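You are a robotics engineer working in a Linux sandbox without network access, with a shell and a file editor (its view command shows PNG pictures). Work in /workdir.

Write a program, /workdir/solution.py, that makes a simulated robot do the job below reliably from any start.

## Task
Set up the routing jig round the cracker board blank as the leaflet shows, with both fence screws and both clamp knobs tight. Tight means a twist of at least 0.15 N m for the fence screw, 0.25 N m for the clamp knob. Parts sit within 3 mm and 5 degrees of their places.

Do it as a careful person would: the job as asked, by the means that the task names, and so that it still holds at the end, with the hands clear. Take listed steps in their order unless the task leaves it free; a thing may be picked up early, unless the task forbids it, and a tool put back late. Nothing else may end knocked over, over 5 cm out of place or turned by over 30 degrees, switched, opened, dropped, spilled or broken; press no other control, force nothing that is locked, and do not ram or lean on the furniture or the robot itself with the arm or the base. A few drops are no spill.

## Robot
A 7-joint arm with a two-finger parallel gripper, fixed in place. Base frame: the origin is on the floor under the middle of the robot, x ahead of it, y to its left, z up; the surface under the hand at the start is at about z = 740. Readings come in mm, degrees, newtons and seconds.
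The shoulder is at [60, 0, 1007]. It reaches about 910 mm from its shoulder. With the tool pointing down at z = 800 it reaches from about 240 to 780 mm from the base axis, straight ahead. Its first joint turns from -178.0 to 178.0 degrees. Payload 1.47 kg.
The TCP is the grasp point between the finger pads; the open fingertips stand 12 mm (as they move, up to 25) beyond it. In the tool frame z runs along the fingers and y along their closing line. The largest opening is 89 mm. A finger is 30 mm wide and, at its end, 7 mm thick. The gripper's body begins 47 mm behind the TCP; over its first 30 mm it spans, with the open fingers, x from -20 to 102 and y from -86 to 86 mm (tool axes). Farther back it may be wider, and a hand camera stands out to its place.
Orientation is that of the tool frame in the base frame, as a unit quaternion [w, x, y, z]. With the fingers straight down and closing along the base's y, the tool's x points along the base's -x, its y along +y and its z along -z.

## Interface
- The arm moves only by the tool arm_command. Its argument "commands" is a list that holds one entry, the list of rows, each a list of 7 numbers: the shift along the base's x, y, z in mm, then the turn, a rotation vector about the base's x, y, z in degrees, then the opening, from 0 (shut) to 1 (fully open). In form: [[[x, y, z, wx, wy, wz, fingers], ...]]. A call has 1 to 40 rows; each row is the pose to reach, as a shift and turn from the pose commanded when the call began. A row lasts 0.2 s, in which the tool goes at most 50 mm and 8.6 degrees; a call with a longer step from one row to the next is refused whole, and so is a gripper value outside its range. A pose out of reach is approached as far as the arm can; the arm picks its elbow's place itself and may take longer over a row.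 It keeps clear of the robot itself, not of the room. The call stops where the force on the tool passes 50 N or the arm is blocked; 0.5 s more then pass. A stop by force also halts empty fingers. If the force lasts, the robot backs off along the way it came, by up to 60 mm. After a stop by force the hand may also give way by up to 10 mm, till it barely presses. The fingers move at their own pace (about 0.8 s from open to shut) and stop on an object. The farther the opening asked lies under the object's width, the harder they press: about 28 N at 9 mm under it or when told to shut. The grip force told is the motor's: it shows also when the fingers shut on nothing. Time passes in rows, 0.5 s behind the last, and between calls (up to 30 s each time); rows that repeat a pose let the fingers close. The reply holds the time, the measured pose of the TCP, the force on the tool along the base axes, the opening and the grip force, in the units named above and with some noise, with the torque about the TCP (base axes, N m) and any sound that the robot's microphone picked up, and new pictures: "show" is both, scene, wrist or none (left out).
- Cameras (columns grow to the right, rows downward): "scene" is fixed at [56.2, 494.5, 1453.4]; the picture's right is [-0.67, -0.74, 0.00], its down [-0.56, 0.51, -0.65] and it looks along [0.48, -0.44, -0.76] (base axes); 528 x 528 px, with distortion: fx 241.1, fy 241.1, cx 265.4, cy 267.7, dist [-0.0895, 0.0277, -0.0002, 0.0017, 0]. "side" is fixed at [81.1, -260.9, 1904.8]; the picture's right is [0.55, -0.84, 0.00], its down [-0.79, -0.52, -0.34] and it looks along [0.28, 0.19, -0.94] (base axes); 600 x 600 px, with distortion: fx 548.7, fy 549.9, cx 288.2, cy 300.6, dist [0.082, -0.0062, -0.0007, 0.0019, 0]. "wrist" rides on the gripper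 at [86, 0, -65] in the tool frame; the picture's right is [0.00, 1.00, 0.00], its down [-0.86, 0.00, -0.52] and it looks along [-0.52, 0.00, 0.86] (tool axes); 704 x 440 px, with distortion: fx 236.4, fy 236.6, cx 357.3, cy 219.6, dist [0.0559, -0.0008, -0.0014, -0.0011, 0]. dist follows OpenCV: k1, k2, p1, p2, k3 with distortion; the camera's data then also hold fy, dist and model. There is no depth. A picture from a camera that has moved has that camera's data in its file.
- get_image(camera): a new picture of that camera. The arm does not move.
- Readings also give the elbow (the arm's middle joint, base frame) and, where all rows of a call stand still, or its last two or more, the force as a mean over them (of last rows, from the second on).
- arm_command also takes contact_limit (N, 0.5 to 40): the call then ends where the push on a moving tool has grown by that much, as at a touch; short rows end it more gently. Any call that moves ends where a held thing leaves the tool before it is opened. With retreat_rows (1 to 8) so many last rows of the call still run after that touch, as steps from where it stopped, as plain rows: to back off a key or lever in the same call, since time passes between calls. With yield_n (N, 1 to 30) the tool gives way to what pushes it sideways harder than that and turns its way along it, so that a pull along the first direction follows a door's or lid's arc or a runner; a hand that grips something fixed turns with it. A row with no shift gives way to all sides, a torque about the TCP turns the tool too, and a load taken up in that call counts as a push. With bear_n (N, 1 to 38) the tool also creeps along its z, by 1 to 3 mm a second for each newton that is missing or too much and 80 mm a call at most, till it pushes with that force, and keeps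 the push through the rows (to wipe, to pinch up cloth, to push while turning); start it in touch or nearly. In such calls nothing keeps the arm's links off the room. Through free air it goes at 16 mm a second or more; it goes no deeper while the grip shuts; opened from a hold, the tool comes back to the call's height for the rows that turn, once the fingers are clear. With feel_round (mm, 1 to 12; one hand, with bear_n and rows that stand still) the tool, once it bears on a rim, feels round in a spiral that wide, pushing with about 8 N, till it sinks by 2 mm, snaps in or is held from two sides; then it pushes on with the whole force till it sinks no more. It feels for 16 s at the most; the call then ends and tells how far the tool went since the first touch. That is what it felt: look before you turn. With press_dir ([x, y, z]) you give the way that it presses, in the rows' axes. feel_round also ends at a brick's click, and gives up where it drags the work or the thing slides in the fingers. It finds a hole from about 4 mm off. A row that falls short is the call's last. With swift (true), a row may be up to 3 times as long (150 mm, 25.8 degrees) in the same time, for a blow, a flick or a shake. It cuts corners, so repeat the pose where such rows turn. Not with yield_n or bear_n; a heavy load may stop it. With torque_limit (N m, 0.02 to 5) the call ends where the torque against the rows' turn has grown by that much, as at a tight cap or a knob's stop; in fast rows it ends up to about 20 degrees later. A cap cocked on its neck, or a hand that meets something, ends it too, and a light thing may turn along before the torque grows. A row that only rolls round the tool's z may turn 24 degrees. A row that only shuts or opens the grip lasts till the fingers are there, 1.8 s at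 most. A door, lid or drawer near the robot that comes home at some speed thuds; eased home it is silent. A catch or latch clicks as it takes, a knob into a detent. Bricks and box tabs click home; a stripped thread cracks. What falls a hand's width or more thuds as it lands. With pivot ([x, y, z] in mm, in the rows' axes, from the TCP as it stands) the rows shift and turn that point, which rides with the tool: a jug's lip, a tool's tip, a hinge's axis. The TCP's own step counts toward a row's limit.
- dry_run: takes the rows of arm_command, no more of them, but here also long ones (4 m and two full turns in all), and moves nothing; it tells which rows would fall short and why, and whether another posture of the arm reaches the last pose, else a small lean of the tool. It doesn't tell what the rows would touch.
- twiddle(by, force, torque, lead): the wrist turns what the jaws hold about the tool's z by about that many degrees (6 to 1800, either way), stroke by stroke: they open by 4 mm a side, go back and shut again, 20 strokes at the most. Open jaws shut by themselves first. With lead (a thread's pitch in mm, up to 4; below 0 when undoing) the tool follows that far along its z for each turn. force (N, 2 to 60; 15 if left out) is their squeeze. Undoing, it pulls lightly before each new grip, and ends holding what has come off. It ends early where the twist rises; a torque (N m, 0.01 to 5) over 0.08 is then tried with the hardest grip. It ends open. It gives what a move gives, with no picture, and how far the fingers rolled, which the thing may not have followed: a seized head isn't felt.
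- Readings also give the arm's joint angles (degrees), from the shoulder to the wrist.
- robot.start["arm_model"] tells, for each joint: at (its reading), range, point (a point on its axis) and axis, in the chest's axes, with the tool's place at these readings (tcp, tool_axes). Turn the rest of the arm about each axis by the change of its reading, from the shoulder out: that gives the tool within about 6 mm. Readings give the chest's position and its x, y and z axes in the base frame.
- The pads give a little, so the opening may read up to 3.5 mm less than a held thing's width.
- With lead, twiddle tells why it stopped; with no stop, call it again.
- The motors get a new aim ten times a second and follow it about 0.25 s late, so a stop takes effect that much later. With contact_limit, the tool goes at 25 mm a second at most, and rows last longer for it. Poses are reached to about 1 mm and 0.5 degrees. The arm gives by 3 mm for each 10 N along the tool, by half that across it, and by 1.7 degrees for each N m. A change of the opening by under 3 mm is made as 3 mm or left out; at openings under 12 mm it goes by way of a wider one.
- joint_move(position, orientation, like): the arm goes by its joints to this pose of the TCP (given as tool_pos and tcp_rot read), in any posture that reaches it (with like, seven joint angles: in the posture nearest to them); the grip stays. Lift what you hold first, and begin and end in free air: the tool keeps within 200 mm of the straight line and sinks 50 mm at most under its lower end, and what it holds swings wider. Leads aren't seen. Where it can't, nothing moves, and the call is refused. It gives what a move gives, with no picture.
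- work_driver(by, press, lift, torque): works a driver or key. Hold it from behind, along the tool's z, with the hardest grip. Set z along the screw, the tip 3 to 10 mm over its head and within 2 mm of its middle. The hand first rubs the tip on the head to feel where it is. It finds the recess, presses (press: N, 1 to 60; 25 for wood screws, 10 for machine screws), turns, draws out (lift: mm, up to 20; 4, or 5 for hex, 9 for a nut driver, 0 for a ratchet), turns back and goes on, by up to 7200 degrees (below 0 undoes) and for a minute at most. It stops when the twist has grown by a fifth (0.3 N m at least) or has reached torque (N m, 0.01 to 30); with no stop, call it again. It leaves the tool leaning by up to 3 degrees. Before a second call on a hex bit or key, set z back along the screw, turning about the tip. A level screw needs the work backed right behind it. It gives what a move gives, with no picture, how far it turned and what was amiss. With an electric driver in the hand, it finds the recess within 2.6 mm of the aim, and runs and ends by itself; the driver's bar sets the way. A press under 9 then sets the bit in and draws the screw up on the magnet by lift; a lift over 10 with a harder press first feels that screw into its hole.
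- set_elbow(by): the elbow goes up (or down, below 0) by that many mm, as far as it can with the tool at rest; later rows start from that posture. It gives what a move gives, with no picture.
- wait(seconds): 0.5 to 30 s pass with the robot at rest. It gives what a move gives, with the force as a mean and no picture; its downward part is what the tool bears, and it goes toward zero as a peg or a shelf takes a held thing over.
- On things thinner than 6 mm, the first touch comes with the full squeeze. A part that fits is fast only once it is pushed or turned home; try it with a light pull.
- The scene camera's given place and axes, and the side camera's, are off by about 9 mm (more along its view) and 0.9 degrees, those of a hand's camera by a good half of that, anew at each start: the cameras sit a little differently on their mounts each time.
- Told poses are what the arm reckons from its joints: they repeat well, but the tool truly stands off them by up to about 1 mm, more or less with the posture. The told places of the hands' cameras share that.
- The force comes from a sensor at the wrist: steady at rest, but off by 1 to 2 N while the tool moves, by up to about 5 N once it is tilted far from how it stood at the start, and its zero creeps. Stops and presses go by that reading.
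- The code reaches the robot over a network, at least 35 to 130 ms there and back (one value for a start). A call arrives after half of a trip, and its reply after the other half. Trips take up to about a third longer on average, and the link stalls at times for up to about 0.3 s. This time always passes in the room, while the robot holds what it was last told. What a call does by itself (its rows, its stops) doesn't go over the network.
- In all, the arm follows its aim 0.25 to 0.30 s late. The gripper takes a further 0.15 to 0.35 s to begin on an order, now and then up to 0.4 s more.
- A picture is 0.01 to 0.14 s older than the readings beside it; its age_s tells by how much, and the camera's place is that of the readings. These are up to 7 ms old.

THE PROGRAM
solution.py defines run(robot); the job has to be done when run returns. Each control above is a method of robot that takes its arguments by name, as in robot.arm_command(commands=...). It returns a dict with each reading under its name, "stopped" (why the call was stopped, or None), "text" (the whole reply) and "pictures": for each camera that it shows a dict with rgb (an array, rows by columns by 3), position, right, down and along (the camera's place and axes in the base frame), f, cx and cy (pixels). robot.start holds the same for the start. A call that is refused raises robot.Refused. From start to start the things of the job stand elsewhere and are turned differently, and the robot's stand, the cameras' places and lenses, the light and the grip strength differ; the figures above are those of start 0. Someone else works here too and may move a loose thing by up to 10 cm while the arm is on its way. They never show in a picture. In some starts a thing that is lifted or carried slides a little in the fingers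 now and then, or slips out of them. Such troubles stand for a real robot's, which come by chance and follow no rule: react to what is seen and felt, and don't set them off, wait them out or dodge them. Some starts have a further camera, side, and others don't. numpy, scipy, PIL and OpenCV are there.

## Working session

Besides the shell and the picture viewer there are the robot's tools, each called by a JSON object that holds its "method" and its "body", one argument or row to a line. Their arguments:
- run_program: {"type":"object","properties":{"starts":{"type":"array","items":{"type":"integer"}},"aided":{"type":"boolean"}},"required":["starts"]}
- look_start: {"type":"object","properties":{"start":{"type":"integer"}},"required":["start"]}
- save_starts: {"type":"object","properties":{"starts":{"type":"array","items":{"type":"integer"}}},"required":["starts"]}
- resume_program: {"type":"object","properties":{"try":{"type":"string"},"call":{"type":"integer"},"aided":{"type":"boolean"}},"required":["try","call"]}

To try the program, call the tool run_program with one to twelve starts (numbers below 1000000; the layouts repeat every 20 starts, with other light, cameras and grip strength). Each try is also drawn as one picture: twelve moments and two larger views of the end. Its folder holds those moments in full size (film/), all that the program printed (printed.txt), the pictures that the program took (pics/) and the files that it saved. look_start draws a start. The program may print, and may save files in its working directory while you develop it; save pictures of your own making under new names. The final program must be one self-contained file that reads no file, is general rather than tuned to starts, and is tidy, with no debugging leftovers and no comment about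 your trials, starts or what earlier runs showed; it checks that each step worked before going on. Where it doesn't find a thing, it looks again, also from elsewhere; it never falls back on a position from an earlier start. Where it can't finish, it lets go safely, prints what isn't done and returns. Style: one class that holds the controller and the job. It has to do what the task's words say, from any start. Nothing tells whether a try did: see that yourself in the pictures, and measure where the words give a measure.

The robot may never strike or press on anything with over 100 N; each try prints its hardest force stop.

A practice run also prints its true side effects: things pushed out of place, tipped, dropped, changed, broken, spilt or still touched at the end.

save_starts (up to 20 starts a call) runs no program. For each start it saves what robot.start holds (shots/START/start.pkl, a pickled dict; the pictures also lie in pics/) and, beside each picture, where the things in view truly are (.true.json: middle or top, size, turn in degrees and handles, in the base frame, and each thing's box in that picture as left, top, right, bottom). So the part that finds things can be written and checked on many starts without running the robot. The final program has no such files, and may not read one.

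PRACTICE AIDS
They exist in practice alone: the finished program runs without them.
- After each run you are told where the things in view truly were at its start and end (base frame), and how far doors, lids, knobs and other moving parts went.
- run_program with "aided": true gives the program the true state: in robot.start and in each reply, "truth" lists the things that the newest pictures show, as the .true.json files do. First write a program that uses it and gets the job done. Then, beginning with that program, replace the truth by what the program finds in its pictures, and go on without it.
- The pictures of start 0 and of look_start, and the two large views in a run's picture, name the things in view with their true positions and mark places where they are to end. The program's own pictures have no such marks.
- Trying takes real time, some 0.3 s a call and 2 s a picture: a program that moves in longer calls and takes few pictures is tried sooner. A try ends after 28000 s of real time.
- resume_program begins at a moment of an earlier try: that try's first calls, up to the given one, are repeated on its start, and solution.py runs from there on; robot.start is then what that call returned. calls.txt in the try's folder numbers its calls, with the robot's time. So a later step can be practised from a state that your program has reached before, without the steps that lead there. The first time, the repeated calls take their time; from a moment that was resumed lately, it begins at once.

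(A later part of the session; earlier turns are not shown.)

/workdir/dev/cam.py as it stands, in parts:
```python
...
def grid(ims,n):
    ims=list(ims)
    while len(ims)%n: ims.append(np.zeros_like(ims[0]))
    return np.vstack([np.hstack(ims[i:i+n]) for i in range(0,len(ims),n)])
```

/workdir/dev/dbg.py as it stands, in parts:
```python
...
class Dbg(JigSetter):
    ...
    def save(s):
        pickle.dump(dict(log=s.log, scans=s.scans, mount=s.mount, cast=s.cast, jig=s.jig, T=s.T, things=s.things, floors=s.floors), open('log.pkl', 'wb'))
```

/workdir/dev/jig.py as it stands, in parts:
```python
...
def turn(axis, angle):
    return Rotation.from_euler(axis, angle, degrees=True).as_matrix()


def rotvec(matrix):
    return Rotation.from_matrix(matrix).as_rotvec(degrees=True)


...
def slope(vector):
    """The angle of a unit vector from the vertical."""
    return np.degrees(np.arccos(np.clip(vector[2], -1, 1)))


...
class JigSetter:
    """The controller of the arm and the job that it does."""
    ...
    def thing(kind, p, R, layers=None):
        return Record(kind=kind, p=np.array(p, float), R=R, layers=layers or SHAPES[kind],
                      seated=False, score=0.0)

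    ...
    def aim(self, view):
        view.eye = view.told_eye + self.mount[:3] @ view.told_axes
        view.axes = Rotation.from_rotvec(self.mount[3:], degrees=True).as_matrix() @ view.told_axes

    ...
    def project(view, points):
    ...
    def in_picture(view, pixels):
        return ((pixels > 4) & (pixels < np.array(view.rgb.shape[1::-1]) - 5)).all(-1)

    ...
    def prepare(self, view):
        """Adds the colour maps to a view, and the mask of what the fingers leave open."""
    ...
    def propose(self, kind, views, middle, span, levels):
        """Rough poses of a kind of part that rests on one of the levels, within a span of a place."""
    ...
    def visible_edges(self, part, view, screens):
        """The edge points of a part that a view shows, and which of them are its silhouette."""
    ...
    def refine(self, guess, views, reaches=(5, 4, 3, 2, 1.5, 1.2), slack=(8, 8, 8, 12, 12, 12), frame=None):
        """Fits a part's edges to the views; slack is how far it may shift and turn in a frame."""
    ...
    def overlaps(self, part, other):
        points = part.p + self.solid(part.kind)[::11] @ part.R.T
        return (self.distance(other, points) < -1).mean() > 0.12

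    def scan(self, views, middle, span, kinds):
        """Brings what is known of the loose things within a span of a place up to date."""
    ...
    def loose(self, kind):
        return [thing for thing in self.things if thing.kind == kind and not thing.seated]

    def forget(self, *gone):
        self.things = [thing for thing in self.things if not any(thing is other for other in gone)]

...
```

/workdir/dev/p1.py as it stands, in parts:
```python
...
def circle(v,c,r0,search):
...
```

```bash
cd /workdir; cat dev/dbg.py dev/run_look.py dev/ds.py dev/cam.py; sed -n 1,109p dev/p3.py | grep -n "def " ; ls runs/017_start42; cat runs/017_start42/look.txt 2>/dev/null | head -40; head -30 all_truth.txt
```

```text
import pickle, time
class Dbg(JigSetter):
    def __init__(s, robot):
        s.T = {}; s.log = []; s.t0 = time.time(); s.scans = []
        super().__init__(robot)
    def note(s, r):
        seen = {}
        for t in r.get('truth', []):
            seen.setdefault(t['name'].split()[-1], []).append(t)
        for k, L in seen.items():
            s.T[k] = L + [o for o in s.T.get(k, []) if all(np.linalg.norm(np.subtract(o['centre'], t['centre'])) > 3 for t in L)][:4]
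        return super().note(r)
    def snap(s):
        v = super().snap(); v.n = len(s.log)
        s.log.append({k: (x.astype(np.uint8) if k == 'rgb' else x) for k, x in vars(v).items() if k not in ('tints', 'smooth', 'open')})
        s.log[-1]['truth'] = s.reply.get('truth')
        return v
    def scan(s, views, middle, span, kinds):
        s.scans.append(([v.n for v in views], middle, span, list(kinds), pickle.dumps((s.things, s.floors))))
        return super().scan(views, middle, span, kinds)
    def err(s, t):
        L = s.T.get(t.kind)
        if not L: return ''
        b = min(L, key=lambda o: np.linalg.norm(t.p - o['centre']))
        return 'err %s tilt %.0f/%s' % ((t.p - b['centre']).round(1), slope(t.R[:, 2]), b['tilt'])
    def save(s):
        pickle.dump(dict(log=s.log, scans=s.scans, mount=s.mount, cast=s.cast, jig=s.jig, T=s.T, things=s.things, floors=s.floors), open('log.pkl', 'wb'))
def run(robot):
    np.set_printoptions(suppress=True, precision=1)
    s = Dbg(robot)
    try:
        s.find_base(); s.survey(s.calibrate())
        print('survey', round(time.time()-s.t0), ' '.join('%s:%d' % (k, len(s.loose(k))) for k in SCANNED))
        for t in [t for t in s.things if t.kind in HANDLING]:
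            near = min(s.loose(t.kind), key=lambda o: np.linalg.norm(o.p - t.p), default=t)
            f = s.inspect(near)
            open('look.txt','a').write('%s %.2f %s -> %s\n' % (t.kind, t.score, s.err(t), f and '%.2f %s' % (f.score, s.err(f))))
        print(round(time.time()-s.t0))
    finally:
        s.save()
from p1 import *
cal=pickle.load(open('cal.pkl','rb'))
def load(n):
    L,T=pickle.load(open(f'../runs/{n}/log.pkl','rb')); x=cal[n]; G={}
    for k,r in L:
        v=mkview(r); aim(v,x[:6]); G.setdefault(k,[]).append(v)
    return G,T,x
def crop(v,X,h=36,z=3):
    c=project(v,np.array(X,float)); M=np.array([[z,0,z*(h-c[0])],[0,z,z*(h-c[1])]])
    return np.clip(cv2.warpAffine(v.rgb,M,(2*h*z,2*h*z),flags=cv2.INTER_CUBIC),0,255).astype(np.uint8),M
import numpy as np, cv2
def camR(p): return np.array([p['right'],p['down'],p['along']],float)
def K(p): return np.array([[p['f'],0,p['cx']],[0,p.get('fy',p['f']),p['cy']],[0,0,1.]])
def proj(p,X):
    X=np.asarray(X,float); c=(X-np.array(p['position']))@camR(p).T
    x=c[...,0]/c[...,2]; y=c[...,1]/c[...,2]; k1,k2,p1,p2,k3=p['dist']; r2=x*x+y*y
    d=1+k1*r2+k2*r2*r2+k3*r2**3
    return np.stack([p['f']*(x*d+2*p1*x*y+p2*(r2+2*x*x))+p['cx'],p['fy']*(y*d+p1*(r2+2*y*y)+2*p2*x*y)+p['cy']],-1)
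def ray(p,uv):
    uv=np.asarray(uv,float).reshape(-1,1,2)
    n=cv2.undistortPointsIter(uv,K(p),np.array(p['dist'],float),None,None,(3,50,1e-9)).reshape(-1,2)
    d=np.c_[n,np.ones(len(n))]@camR(p); return d/np.linalg.norm(d,axis=1,keepdims=True)
def hit(p,uv,z):
    d=ray(p,uv); o=np.array(p['position']); return o+d*((z-o[2])/d[:,2])[:,None]
def tri(obs):
    A=np.zeros((3,3)); b=np.zeros(3)
    for p,uv in obs:
        d=ray(p,uv)[0]; M=np.eye(3)-np.outer(d,d); A+=M; b+=M@np.array(p['position'])
    return np.linalg.solve(A,b)
def rect(p,o,u,v,w,h,s):
    g=np.array(o)+np.arange(int(w*s))[None,:,None]/s*np.array(u)+np.arange(int(h*s))[:,None,None]/s*np.array(v)
    m=proj(p,g).astype(np.float32)
    return cv2.remap(p['rgb'],m[...,0],m[...,1],cv2.INTER_CUBIC)
def save(n,im): cv2.imwrite(n,cv2.cvtColor(np.ascontiguousarray(im),cv2.COLOR_RGB2BGR))
def grid(ims,n):
    ims=list(ims)
    while len(ims)%n: ims.append(np.zeros_like(ims[0]))
    return np.vstack([np.hstack(ims[i:i+n]) for i in range(0,len(ims),n)])
3:def tipz(w): return -30+np.sqrt(55**2-(w/2-8.5)**2)
4:def fingers(w):
10:def prep(v,ref):
16:def Rx(a): return Rot.from_euler('x',a,degrees=True).as_matrix()
20:def solid(kind):
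25:def stencils(kind,cell):
35:def ortho(V,key,G):
40:def propose(kind,V,o,J,w,h,floors,k):
51:def visible(t,v,others):
59:def probe(t,v,E,sil,reach):
72:def refine(t,V,others=(),reaches=(5,4,3,2,1.5,1.2),prior=(8,12),stiff=None):
89:def draw(t,v,h,z,others=()):
calls.txt
film
film.png
log.pkl
look.txt
pics
printed.txt
solution.py
fence 0.44 err [-0.6  1.5 -2.2] tilt 0/0 -> 0.70 err [-0.3  1.1 -1.6] tilt 0/0
blank 0.44 err [-0.3  0.8 -2.5] tilt 1/0 -> 0.73 err [-0.3  0.7 -1.7] tilt 0/0
template 0.44 err [-0.4  1.5 -1.8] tilt 0/0 -> 0.54 err [-0.5  1.1 -1.5] tilt 0/0
bar 0.44 err [ 0.1  1.1 -0.4] tilt 1/0 -> None
bar 0.43 err [ 1.1  0.3 -0.4] tilt 2/0 -> None
knob 0.44 err [ 1.3  1.4 -1.7] tilt 9/0 -> 0.68 err [ 0.5 -0.1 -2.7] tilt 0/0
post 0.44 err [ 1.1  0.9 -1.2] tilt 0/0 -> 0.59 err [ 0.4  0.7 -1.2] tilt 0/0
post 0.44 err [ 0.7  0.7 -0.6] tilt 0/0 -> 0.58 err [ 0.7  0.7 -1.3] tilt 1/0
peg 0.44 err [0.5 0.7 0.2] tilt 2/0 -> 0.58 err [ 0.5  0.9 -1.8] tilt 5/0
peg 0.44 err [ 0.1  0.5 -0.1] tilt 4/0 -> 0.66 err [-1.3 -1.2 -2.4] tilt 12/0
peg 0.44 err [ 1.2  0.4 -0. ] tilt 2/0 -> 0.56 err [0.5 0.4 1.6] tilt 2/0
screw 0.44 err [ 0.9  0.  -1.5] tilt 79/83 -> 0.76 err [ 0.3  0.4 -1.4] tilt 79/83
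screw 0.53 err [-125.9   93.5    4.3] tilt 89/83 -> 0.76 err [ 0.2  0.2 -1.3] tilt 80/83
== 0 [449.8, -288.1, 1031.0] [0.001, -0.001, 1.0, 0.0] [0.1, -0.1, 1006.9] ['scene', 'wrist', 'side'] [  56.2  494.5 1453.4] 241.1 236.4 (440, 704, 3)
    routing jig base [460.0, 5.0, 783.0] [464.0, 190.0, 86.0] -90.0 0 [740.0, 826.0] 
    drilled fence [349.0, 361.0, 759.0] [210.0, 52.0, 20.0] -103.0 0 [749.0, 769.0] 
    stop peg [584.0, -222.0, 754.0] [16.0, 16.0, 28.0] 113.0 0 [740.0, 768.0] 
    stop peg [275.0, -275.0, 763.0] [16.0, 16.0, 28.0] -126.0 0 [749.0, 777.0] 
    stop peg [542.0, -413.0, 763.0] [16.0, 16.0, 28.0] -47.0 0 [749.0, 777.0] 
    cracker board blank [473.0, 424.0, 759.0] [280.0, 64.0, 20.0] -95.0 0 [749.0, 769.0] 
    trough template [599.0, 414.0, 767.0] [280.0, 113.0, 12.0] -95.0 0 [761.0, 773.0] 
    heel post [304.0, -374.0, 772.0] [22.0, 21.0, 45.0] -99.0 0 [749.0, 794.0] 
    hold-down bar [450.0, -338.0, 757.0] [104.0, 28.0, 16.0] 86.0 0 [749.0, 765.0] 
    heel post [396.0, -307.0, 772.0] [22.0, 21.0, 45.0] 55.0 0 [749.0, 794.0] 
    hold-down bar [530.0, -315.0, 757.0] [104.0, 28.0, 16.0] -90.0 0 [749.0, 765.0] 
    fence screw [388.0, -537.0, 754.0] [13.0, 13.0, 34.0] -117.0 83 [744.0, 764.0] 
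    clamp knob [381.0, -397.0, 762.0] [45.0, 39.0, 26.0] 13.0 0 [749.0, 775.0] 
    clamp knob [419.0, -479.0, 762.0] [45.0, 39.0, 26.0] 23.0 0 [749.0, 775.0] 
    orange tee hex key [495.0, -470.0, 797.0] [76.0, 20.0, 96.0] -90.0 0 [749.0, 845.0] 
    second routing jig parts board [435.0, -390.0, 764.0] [300.0, 330.0, 49.0] -90.0 0 [740.0, 789.0] 
== 1 [423.0, -316.7, 1041.2] [0.0, -0.001, 1.0, 0.0] [0.1, 0.1, 1007.1] ['scene', 'wrist', 'side'] [  57.  -643.6 1454.6] 221.3 236.4 (440, 704, 3)
    routing jig base [460.0, 5.0, 783.0] [464.0, 190.0, 86.0] -90.0 0 [740.0, 826.0] 
    drilled fence [318.0, 440.0, 759.0] [210.0, 52.0, 20.0] 99.0 0 [749.0, 769.0] 
    stop peg [298.0, -358.0, 763.0] [16.0, 16.0, 28.0] 121.0 0 [749.0, 777.0] 
    stop peg [468.0, -396.0, 763.0] [16.0, 16.0, 28.0] 165.0 0 [749.0, 777.0] 
    stop peg [329.0, -423.0, 763.0] [16.0, 16.0, 28.0] -87.0 0 [749.0, 777.0] 
    cracker board blank [417.0, 414.0, 759.0] [280.0, 64.0, 20.0] -88.0 0 [749.0, 769.0] 
    trough template [543.0, 419.0, 767.0] [280.0, 113.0, 12.0] -88.0 0 [761.0, 773.0] 
    heel post [301.0, -227.0, 763.0] [22.0, 21.0, 45.0] -55.0 0 [740.0, 785.0] 
    hold-down bar [455.0, -315.0, 757.0] [104.0, 28.0, 16.0] -90.0 0 [749.0, 765.0] 
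    heel post [339.0, -349.0, 772.0] [22.0, 21.0, 45.0] 58.0 0 [749.0, 794.0] 
    hold-down bar [530.0, -315.0, 757.0] [104.0, 28.0, 16.0] -90.0 0 [749.0, 765.0] 
    fence screw [410.0, -494.0, 754.0] [13.0, 13.0, 34.0] -137.0 83 [744.0, 764.0] 
```

```bash
cd /workdir/dev; cat > off.py <<'EOF'
import pickle, sys, importlib
sys.path.insert(0,'/workdir/dev')
from jig import *
import jig
from cam import save, grid
np.set_printoptions(suppress=True, precision=2, linewidth=170)
class Fake:
    start = pickle.load(open('/workdir/shots/0/start.pkl','rb'))
    class Refused(Exception): pass
def load(run):
    D = pickle.load(open(f'/workdir/runs/{run}/log.pkl','rb'))
    f = Fake()
    if 'start' in D: f.start = D['start']
    s = JigSetter(f); s.mount=D['mount']; s.cast=D['cast']; s.jig=D['jig']; s.things=D['things']; s.floors=D['floors']
    class V:
        c = {}
        def __len__(self): return len(D['log'])
        def __getitem__(self, i):
            if i not in self.c:
                v = Record(**D['log'][i]); v.rgb = v.rgb.astype(np.float32); s.aim(v); s.prepare(v); self.c[i] = v
            return self.c[i]
    return s, V(), D
def overlay(s, t, v, h=40, z=5, others=(), dots=True):
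    c = s.project(v, t.p); M = np.array([[z,0,z*(h-c[0])],[0,z,z*(h-c[1])]])
    im = np.clip(cv2.warpAffine(v.rgb, M, (int(2*h*z),int(2*h*z)), flags=cv2.INTER_CUBIC),0,255).astype(np.uint8)
    if dots:
        E, sil = s.visible_edges(t, v, list(others))
        if len(E):
            px = s.project(v, t.p + E[:, :3] @ t.R.T)
            for q, k in zip(px*z + M[:,2], sil):
                cv2.circle(im, (int(round(q[0])), int(round(q[1]))), 1 if z>5 else 0, (255,0,255) if k else (0,255,255), -1)
    return im
EOF
cat > o1.py <<'EOF'
from off import *
s,V,D = load('017_start42')
for i,(n,m,sp,k,_) in enumerate(D['scans']): print(i,n,m,sp,k if len(k)<3 else '')
print(D['mount'], D['jig'].p)
print(D['log'][20]['truth'][:2])
EOF
python o1.py
```

```text
0 [2, 3, 4, 5, 6, 7, 8, 9, 10, 11, 12, 13, 14, 15, 16, 17] [470.61 336.67 759.18] (600, 250) 
1 [18, 19, 20] [ 63.43 502.47 756.77] (70, 70) ['fence']
2 [21, 22, 23] [129.7  574.75 756.45] (70, 70) ['blank']
3 [24, 25, 26] [214.56 668.54 765.18] (70, 70) ['template']
4 [27, 28, 29] [686.14 100.08 756.63] (70, 70) 
5 [27, 28, 29] [686.14 100.08 756.63] (150, 150) ['bar']
6 [30, 31, 32] [740.07 152.25 756.64] (70, 70) 
7 [30, 31, 32] [740.07 152.25 756.64] (150, 150) ['bar']
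8 [33, 34, 35] [775.32  -4.55 760.26] (70, 70) 
9 [36, 37, 38] [651.67  67.62 770.83] (70, 70) 
10 [39, 40, 41] [602.66 103.6  770.83] (70, 70) 
11 [42, 43, 44] [493.46  75.65 754.22] (70, 70) 
12 [45, 46, 47] [651.14 -85.51 762.91] (70, 70) 
13 [48, 49, 50] [807.16 105.38 762.96] (70, 70) 
14 [51, 52, 53] [ 679.84 -133.71  752.89] (70, 70) 
15 [54, 55, 56] [ 679.3  -133.59  752.6 ] (70, 70) 
[-2.88 -0.64 -0.5  -0.21 -0.43  0.02] [463.54 329.6  759.18]
[{'name': 'routing jig base', 'centre': [463.0, 329.0, 783.0], 'size': [464.0, 190.0, 86.0], 'yaw': -45.0, 'tilt': 0, 'foot_top_z': [740.0, 826.0]}, {'name': 'drilled fence', 'centre': [64.0, 501.0, 759.0], 'size': [210.0, 52.0, 20.0], 'yaw': -42.0, 'tilt': 0, 'foot_top_z': [749.0, 769.0]}]
```

```bash
cd /workdir/dev; cat > o2.py <<'EOF'
from off import *
s,V,D = load('017_start42')
def truth(name, near):
    L=D['T'][name]; return min(L,key=lambda o:np.linalg.norm(np.array(o['centre'])-near))
ims=[]
for si,kind,h,z in ((4,'bar',80,3),(8,'knob',40,6),(9,'post',40,6),(11,'peg',40,6)):
    n,m,sp,k,st=D['scans'][si]; s.things,s.floors=pickle.loads(st)
    T=truth(kind,m); g=s.thing(kind,T['centre'],turn('z',T['yaw']))
    old=min(s.loose(kind),key=lambda t:np.linalg.norm(t.p-m)); s.forget(old)
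    f=s.refine(old,[V[i] for i in n]); print(kind,f.score,f.p-T['centre'],rotvec(f.R@g.R.T))
    ims+=[overlay(s,f,V[i],h,z) for i in n]
save('/tmp/a.png',grid(ims,3))
EOF
python o2.py
```

```text
bar 0.7083183826039897 [ 0.7   0.18 -1.07] [ 1.07  1.2  -0.34]
knob 0.6824070306266298 [ 0.53 -0.06 -2.66] [ -0.07   0.35 119.98]
post 0.5800322055898922 [ 0.44  0.69 -1.21] [ -0.08   0.65 146.06]
peg 0.5763432659670131 [ 0.5   0.95 -1.83] [  3.2    4.49 -69.31]
```

View /tmp/a.png

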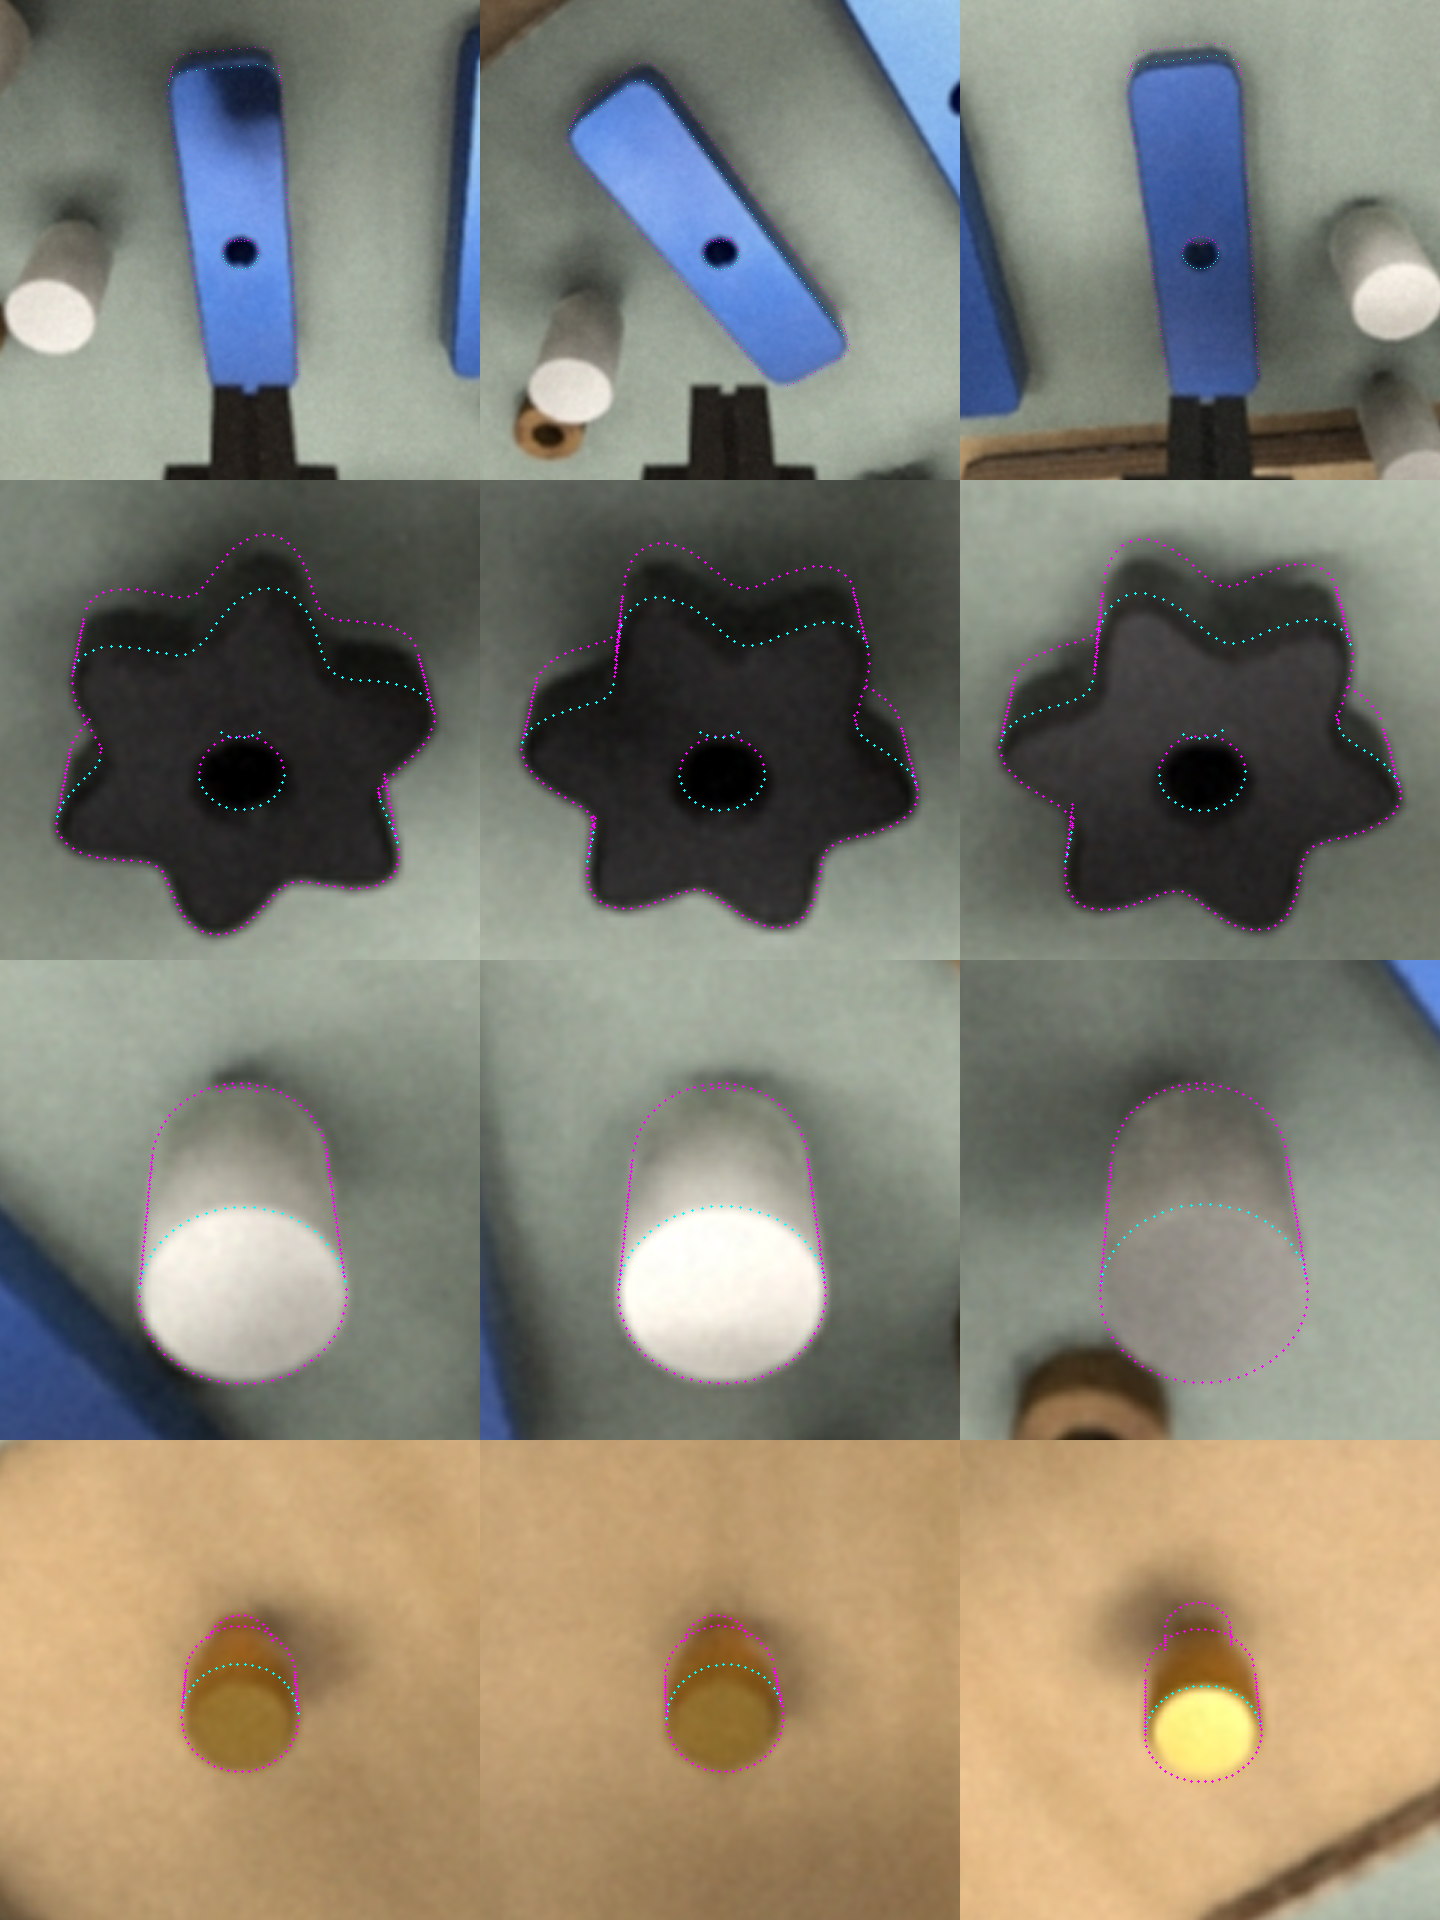

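```bash
cd /workdir/dev; cat >> off.py <<'EOF'
def nearest_truth(D, t):
    L = D['T'].get(t.kind)
    return L and min(L, key=lambda o: np.linalg.norm(t.p - o['centre']))
def desc(s, D, t):
    b = nearest_truth(D, t)
    j = s.jig.R.T @ (t.p - s.jig.p)
    return '%-9s %.2f jig %s tilt %3.0f %s' % (t.kind, t.score, j.round(1), slope(t.R[:,2]), 'err %s tilt %s' % ((t.p - b['centre']).round(1), b['tilt']) if b else '')
def rescan(s, V, D, i, kinds=None):
    n,m,sp,k,st = D['scans'][i]; s.things, s.floors = pickle.loads(st)
    s.scan([V[j] for j in n], m, sp, kinds or k)
    return [V[j] for j in n], m
EOF
cat > o3.py <<'EOF'
from off import *
import time
s,V,D = load('017_start42')
for i in (0,4):
    t0=time.time(); _,m=rescan(s,V,D,i); print('scan',i,time.time()-t0)
    for t in s.things+s.floors:
        if i==0 or np.linalg.norm(t.p-m)<110: print(desc(s,D,t), t.layers if t.kind=='board' else '')
for k in ('knob','screw'): print(D['T'][k])
EOF
python o3.py
```

```text
scan 0 26.874763250350952
fittings  0.00 jig [0. 0. 0.] tilt   0  
beside the table 0.00 jig [0. 0. 0.] tilt   0  
leaflet   0.00 jig [ 18.6 151.  -20. ] tilt  27 err [ -57.5  -72.9 -133.8] tilt 0 
fence     0.82 jig [-405.1 -160.9   -2.4] tilt   0 err [-0.6  1.5 -2.2] tilt 0 
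blank     0.80 jig [-409.4  -62.9   -2.7] tilt   1 err [-0.3  0.8 -2.5] tilt 0 
template  0.58 jig [-415.8   63.4    6. ] tilt   0 err [-0.4  1.5 -1.8] tilt 0 
key       0.68 jig [475.3  34.9  71.7] tilt   4 err [ 0.1 -0.  33.8] tilt 0 
bar       0.74 jig [319.7  -4.7  -2.5] tilt   1 err [ 0.1  1.1 -0.4] tilt 0 
bar       0.72 jig [320.9  70.3  -2.5] tilt   2 err [ 1.1  0.3 -0.4] tilt 0 
knob      0.71 jig [456.8 -15.6   1.1] tilt   9 err [ 1.3  1.4 -1.7] tilt 0 
post      0.58 jig [318.4 -51.6  11.6] tilt   0 err [ 1.1  0.9 -1.2] tilt 0 
post      0.58 jig [258.1 -61.2  12.2] tilt   0 err [ 0.7  0.7 -0.6] tilt 0 
peg       0.74 jig [ 200.8 -158.3   -5. ] tilt   2 err [0.5 0.7 0.2] tilt 0 
peg       0.55 jig [ 426.3 -160.6    3.7] tilt   4 err [ 0.1  0.5 -0.1] tilt 0 
peg       0.54 jig [401.5  84.7   3.8] tilt   2 err [ 1.2  0.4 -0. ] tilt 0 
screw     0.58 jig [ 480.9 -174.6   -6.7] tilt  79 err [ 0.9  0.  -1.5] tilt 83 
screw     0.53 jig [ 325.2 -198.2   -0.9] tilt  89 err [-125.9   93.5    4.3] tilt 83 
socket    0.75 jig [ 395.5 -159.7   -4.6] tilt   3  
socket    0.75 jig [ 275.1 -160.    -4.9] tilt   0  
socket    0.74 jig [ 335.5 -159.8   -5.2] tilt   1  
socket    0.74 jig [345.4 -92.5  -5.2] tilt   1  
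socket    0.73 jig [280.5 -92.7  -5. ] tilt   2  
socket    0.65 jig [ 515.8 -159.8   -2.5] tilt  10  
socket    0.48 jig [ 455.7 -160.3   -2.5] tilt  12  
key holder 0.00 jig [475.3  34.9  71.7] tilt   0  
base      0.00 jig [0. 0. 0.] tilt   0 err [  0.5   0.6 -23.8] tilt 0 
table     0.00 jig [0. 0. 0.] tilt   0  
board     0.00 jig [-408.2  -57.6    0. ] tilt   0 err [-11.7 -13.3   9.2] tilt 0 [(-20, -11, (0, 0, 142.2747802734375, 149.01637268066406, 0, 0))]
board     0.00 jig [397. -24.   0.] tilt   0 err [ 2.1 -0.2 -4.8] tilt 0 [(-20, -11, (0, 0, 163.99998474121094, 149.0, 0, 0))]
scan 4 2.8045105934143066
bar       0.72 jig [320.9  70.3  -2.5] tilt   2 err [ 1.1  0.3 -0.4] tilt 0 
socket    0.74 jig [345.4 -92.5  -5.2] tilt   1  
socket    0.73 jig [280.5 -92.7  -5. ] tilt   2  
bar       0.44 jig [319.7  -4.7  -2.5] tilt   1 err [ 0.1  1.1 -0.4] tilt 0 
post      0.60 jig [258.1 -61.   11.4] tilt   1 err [ 0.8  0.9 -1.4] tilt 0 
post      0.59 jig [318.3 -52.   11.7] tilt   0 err [ 0.7  0.6 -1.2] tilt 0 
board     0.00 jig [397. -24.   0.] tilt   0 err [ 2.1 -0.2 -4.8] tilt 0 [(-20, -11, (0, 0, 163.99998474121094, 149.0, 0, 0))]
[{'name': 'clamp knob', 'centre': [546.0, -45.0, 756.0], 'size': [45.0, 39.0, 26.0], 'yaw': 145.0, 'tilt': 55, 'foot_top_z': [725.0, 787.0]}, {'name': 'clamp knob', 'centre': [774.0, -6.0, 762.0], 'size': [45.0, 39.0, 26.0], 'yaw': -159.0, 'tilt': 0, 'foot_top_z': [749.0, 775.0]}]
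[{'name': 'fence screw', 'centre': [679.0, -134.0, 754.0], 'size': [13.0, 13.0, 34.0], 'yaw': -104.0, 'tilt': 83, 'foot_top_z': [744.0, 764.0]}, {'name': 'fence screw', 'centre': [745.0, -163.0, 751.0], 'size': [13.0, 13.0, 34.0], 'yaw': -82.0, 'tilt': 110, 'foot_top_z': [739.0, 764.0]}]
```

```bash
cd /workdir/dev; cat > o4.py <<'EOF'
from off import *
s,V,D = load('017_start42')
n,m,sp,k,st = D['scans'][4]; s.things, s.floors = pickle.loads(st); vs=[V[j] for j in n]
old=[t for t in s.loose('bar') if np.linalg.norm(t.p-m)<5]; s.forget(*old)
for g in old+s.propose('bar',vs,m,sp,[-20,-11,0]):
    f=s.refine(g,vs); print(desc(s,D,f),[t.kind for t in s.things+s.floors if s.overlaps(f,t)])
ims=[]
for X in ([546,-45,756],[745,-163,751]):
    t=s.thing('knob',X,np.eye(3)); L=[]
    for i in range(len(V)):
        v=Record(**D['log'][i]); s.aim(v); v.rgb=v.rgb.astype(np.float32)
        c=s.project(v,t.p)
        if s.in_picture(v,c) : L.append((np.linalg.norm(v.eye-t.p),i))
    print(sorted(L)[:8], [l for l in L if l[1]<18])
    for d,i in sorted(L)[:3]+sorted([l for l in L if l[1]<18])[:3]: ims.append(overlay(s,t,V[i],30,5,dots=False))
save('/tmp/a.png',grid(ims,6))
EOF
python o4.py
```

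```text
bar       0.71 jig [320.7  -4.9  -3.2] tilt   2 err [ 0.7  0.2 -1.1] tilt 0 ['board']
bar       0.71 jig [320.7  -4.9  -3.3] tilt   2 err [ 0.7  0.2 -1.1] tilt 0 ['board']
bar       0.14 jig [281.5  34.8   4.3] tilt   2 err [-51.9   3.    6.5] tilt 0 ['bar']
bar       0.15 jig [355.   32.7  -3. ] tilt  13 err [ -1.5 -50.5  -0.8] tilt 0 ['board']
[(np.float64(197.46099025605366), 47), (np.float64(206.7331726478634), 36), (np.float64(219.7018101419456), 45), (np.float64(232.7830996602044), 37), (np.float64(233.57591177204282), 55), (np.float64(237.2068908071244), 46), (np.float64(249.5105806262026), 51), (np.float64(269.2166761650917), 38)] [(np.float64(438.1508593559133), 0), (np.float64(460.29820836592205), 1), (np.float64(476.3190701269067), 6), (np.float64(671.3812638435334), 9), (np.float64(435.1344605453502), 10), (np.float64(345.13613833731443), 11), (np.float64(390.4792615350445), 12), (np.float64(466.8118481999887), 13), (np.float64(436.143995438839), 14), (np.float64(699.1878431424383), 15)]
[(np.float64(196.3504801565436), 52), (np.float64(196.49318099514463), 56), (np.float64(198.0321886835435), 46), (np.float64(215.56304377159137), 47), (np.float64(221.08970143397576), 45), (np.float64(226.25307963836738), 55), (np.float64(239.50992616317504), 54), (np.float64(239.5458657087306), 53)] [(np.float64(589.929100850167), 1), (np.float64(867.7927935891416), 9), (np.float64(616.0298746530815), 10), (np.float64(434.07558436054245), 11), (np.float64(334.9670016708473), 12), (np.float64(401.83792434619033), 13), (np.float64(467.66386315271814), 14)]
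```

View /tmp/a.png

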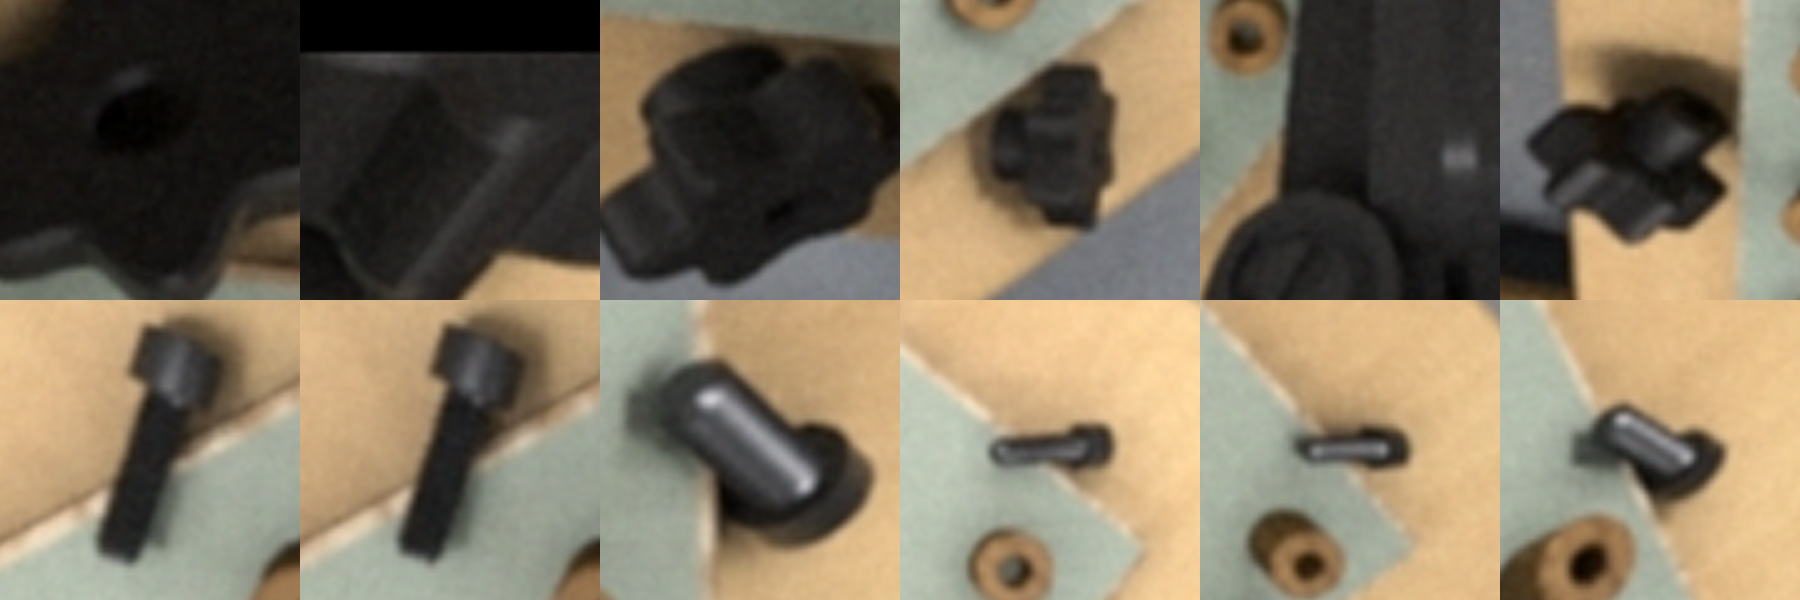

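```bash
cd /workdir/dev; cat > o2.py <<'EOF'
from off import *
s,V,D = load('017_start42')
ims=[]
for si,kind,h,z in ((1,'fence',150,3),(3,'template',150,3)):
    n,m,sp,k,st=D['scans'][si]; s.things,s.floors=pickle.loads(st)
    old=min(s.loose(kind),key=lambda t:np.linalg.norm(t.p-m)); s.forget(old)
    f=s.refine(old,[V[i] for i in n]); print(desc(s,D,f))
    ims+=[overlay(s,f,V[i],h,z) for i in n[:2]]
save('/tmp/a.png',grid(ims,2))
EOF
sed -i 's/1 if z>5 else 0/1 if z>2 else 0/' off.py; python o2.py
```

```text
fence     0.70 jig [-404.6 -161.    -1.8] tilt   0 err [-0.3  1.1 -1.6] tilt 0
template  0.54 jig [-415.5   63.     6.3] tilt   0 err [-0.5  1.1 -1.5] tilt 0
```

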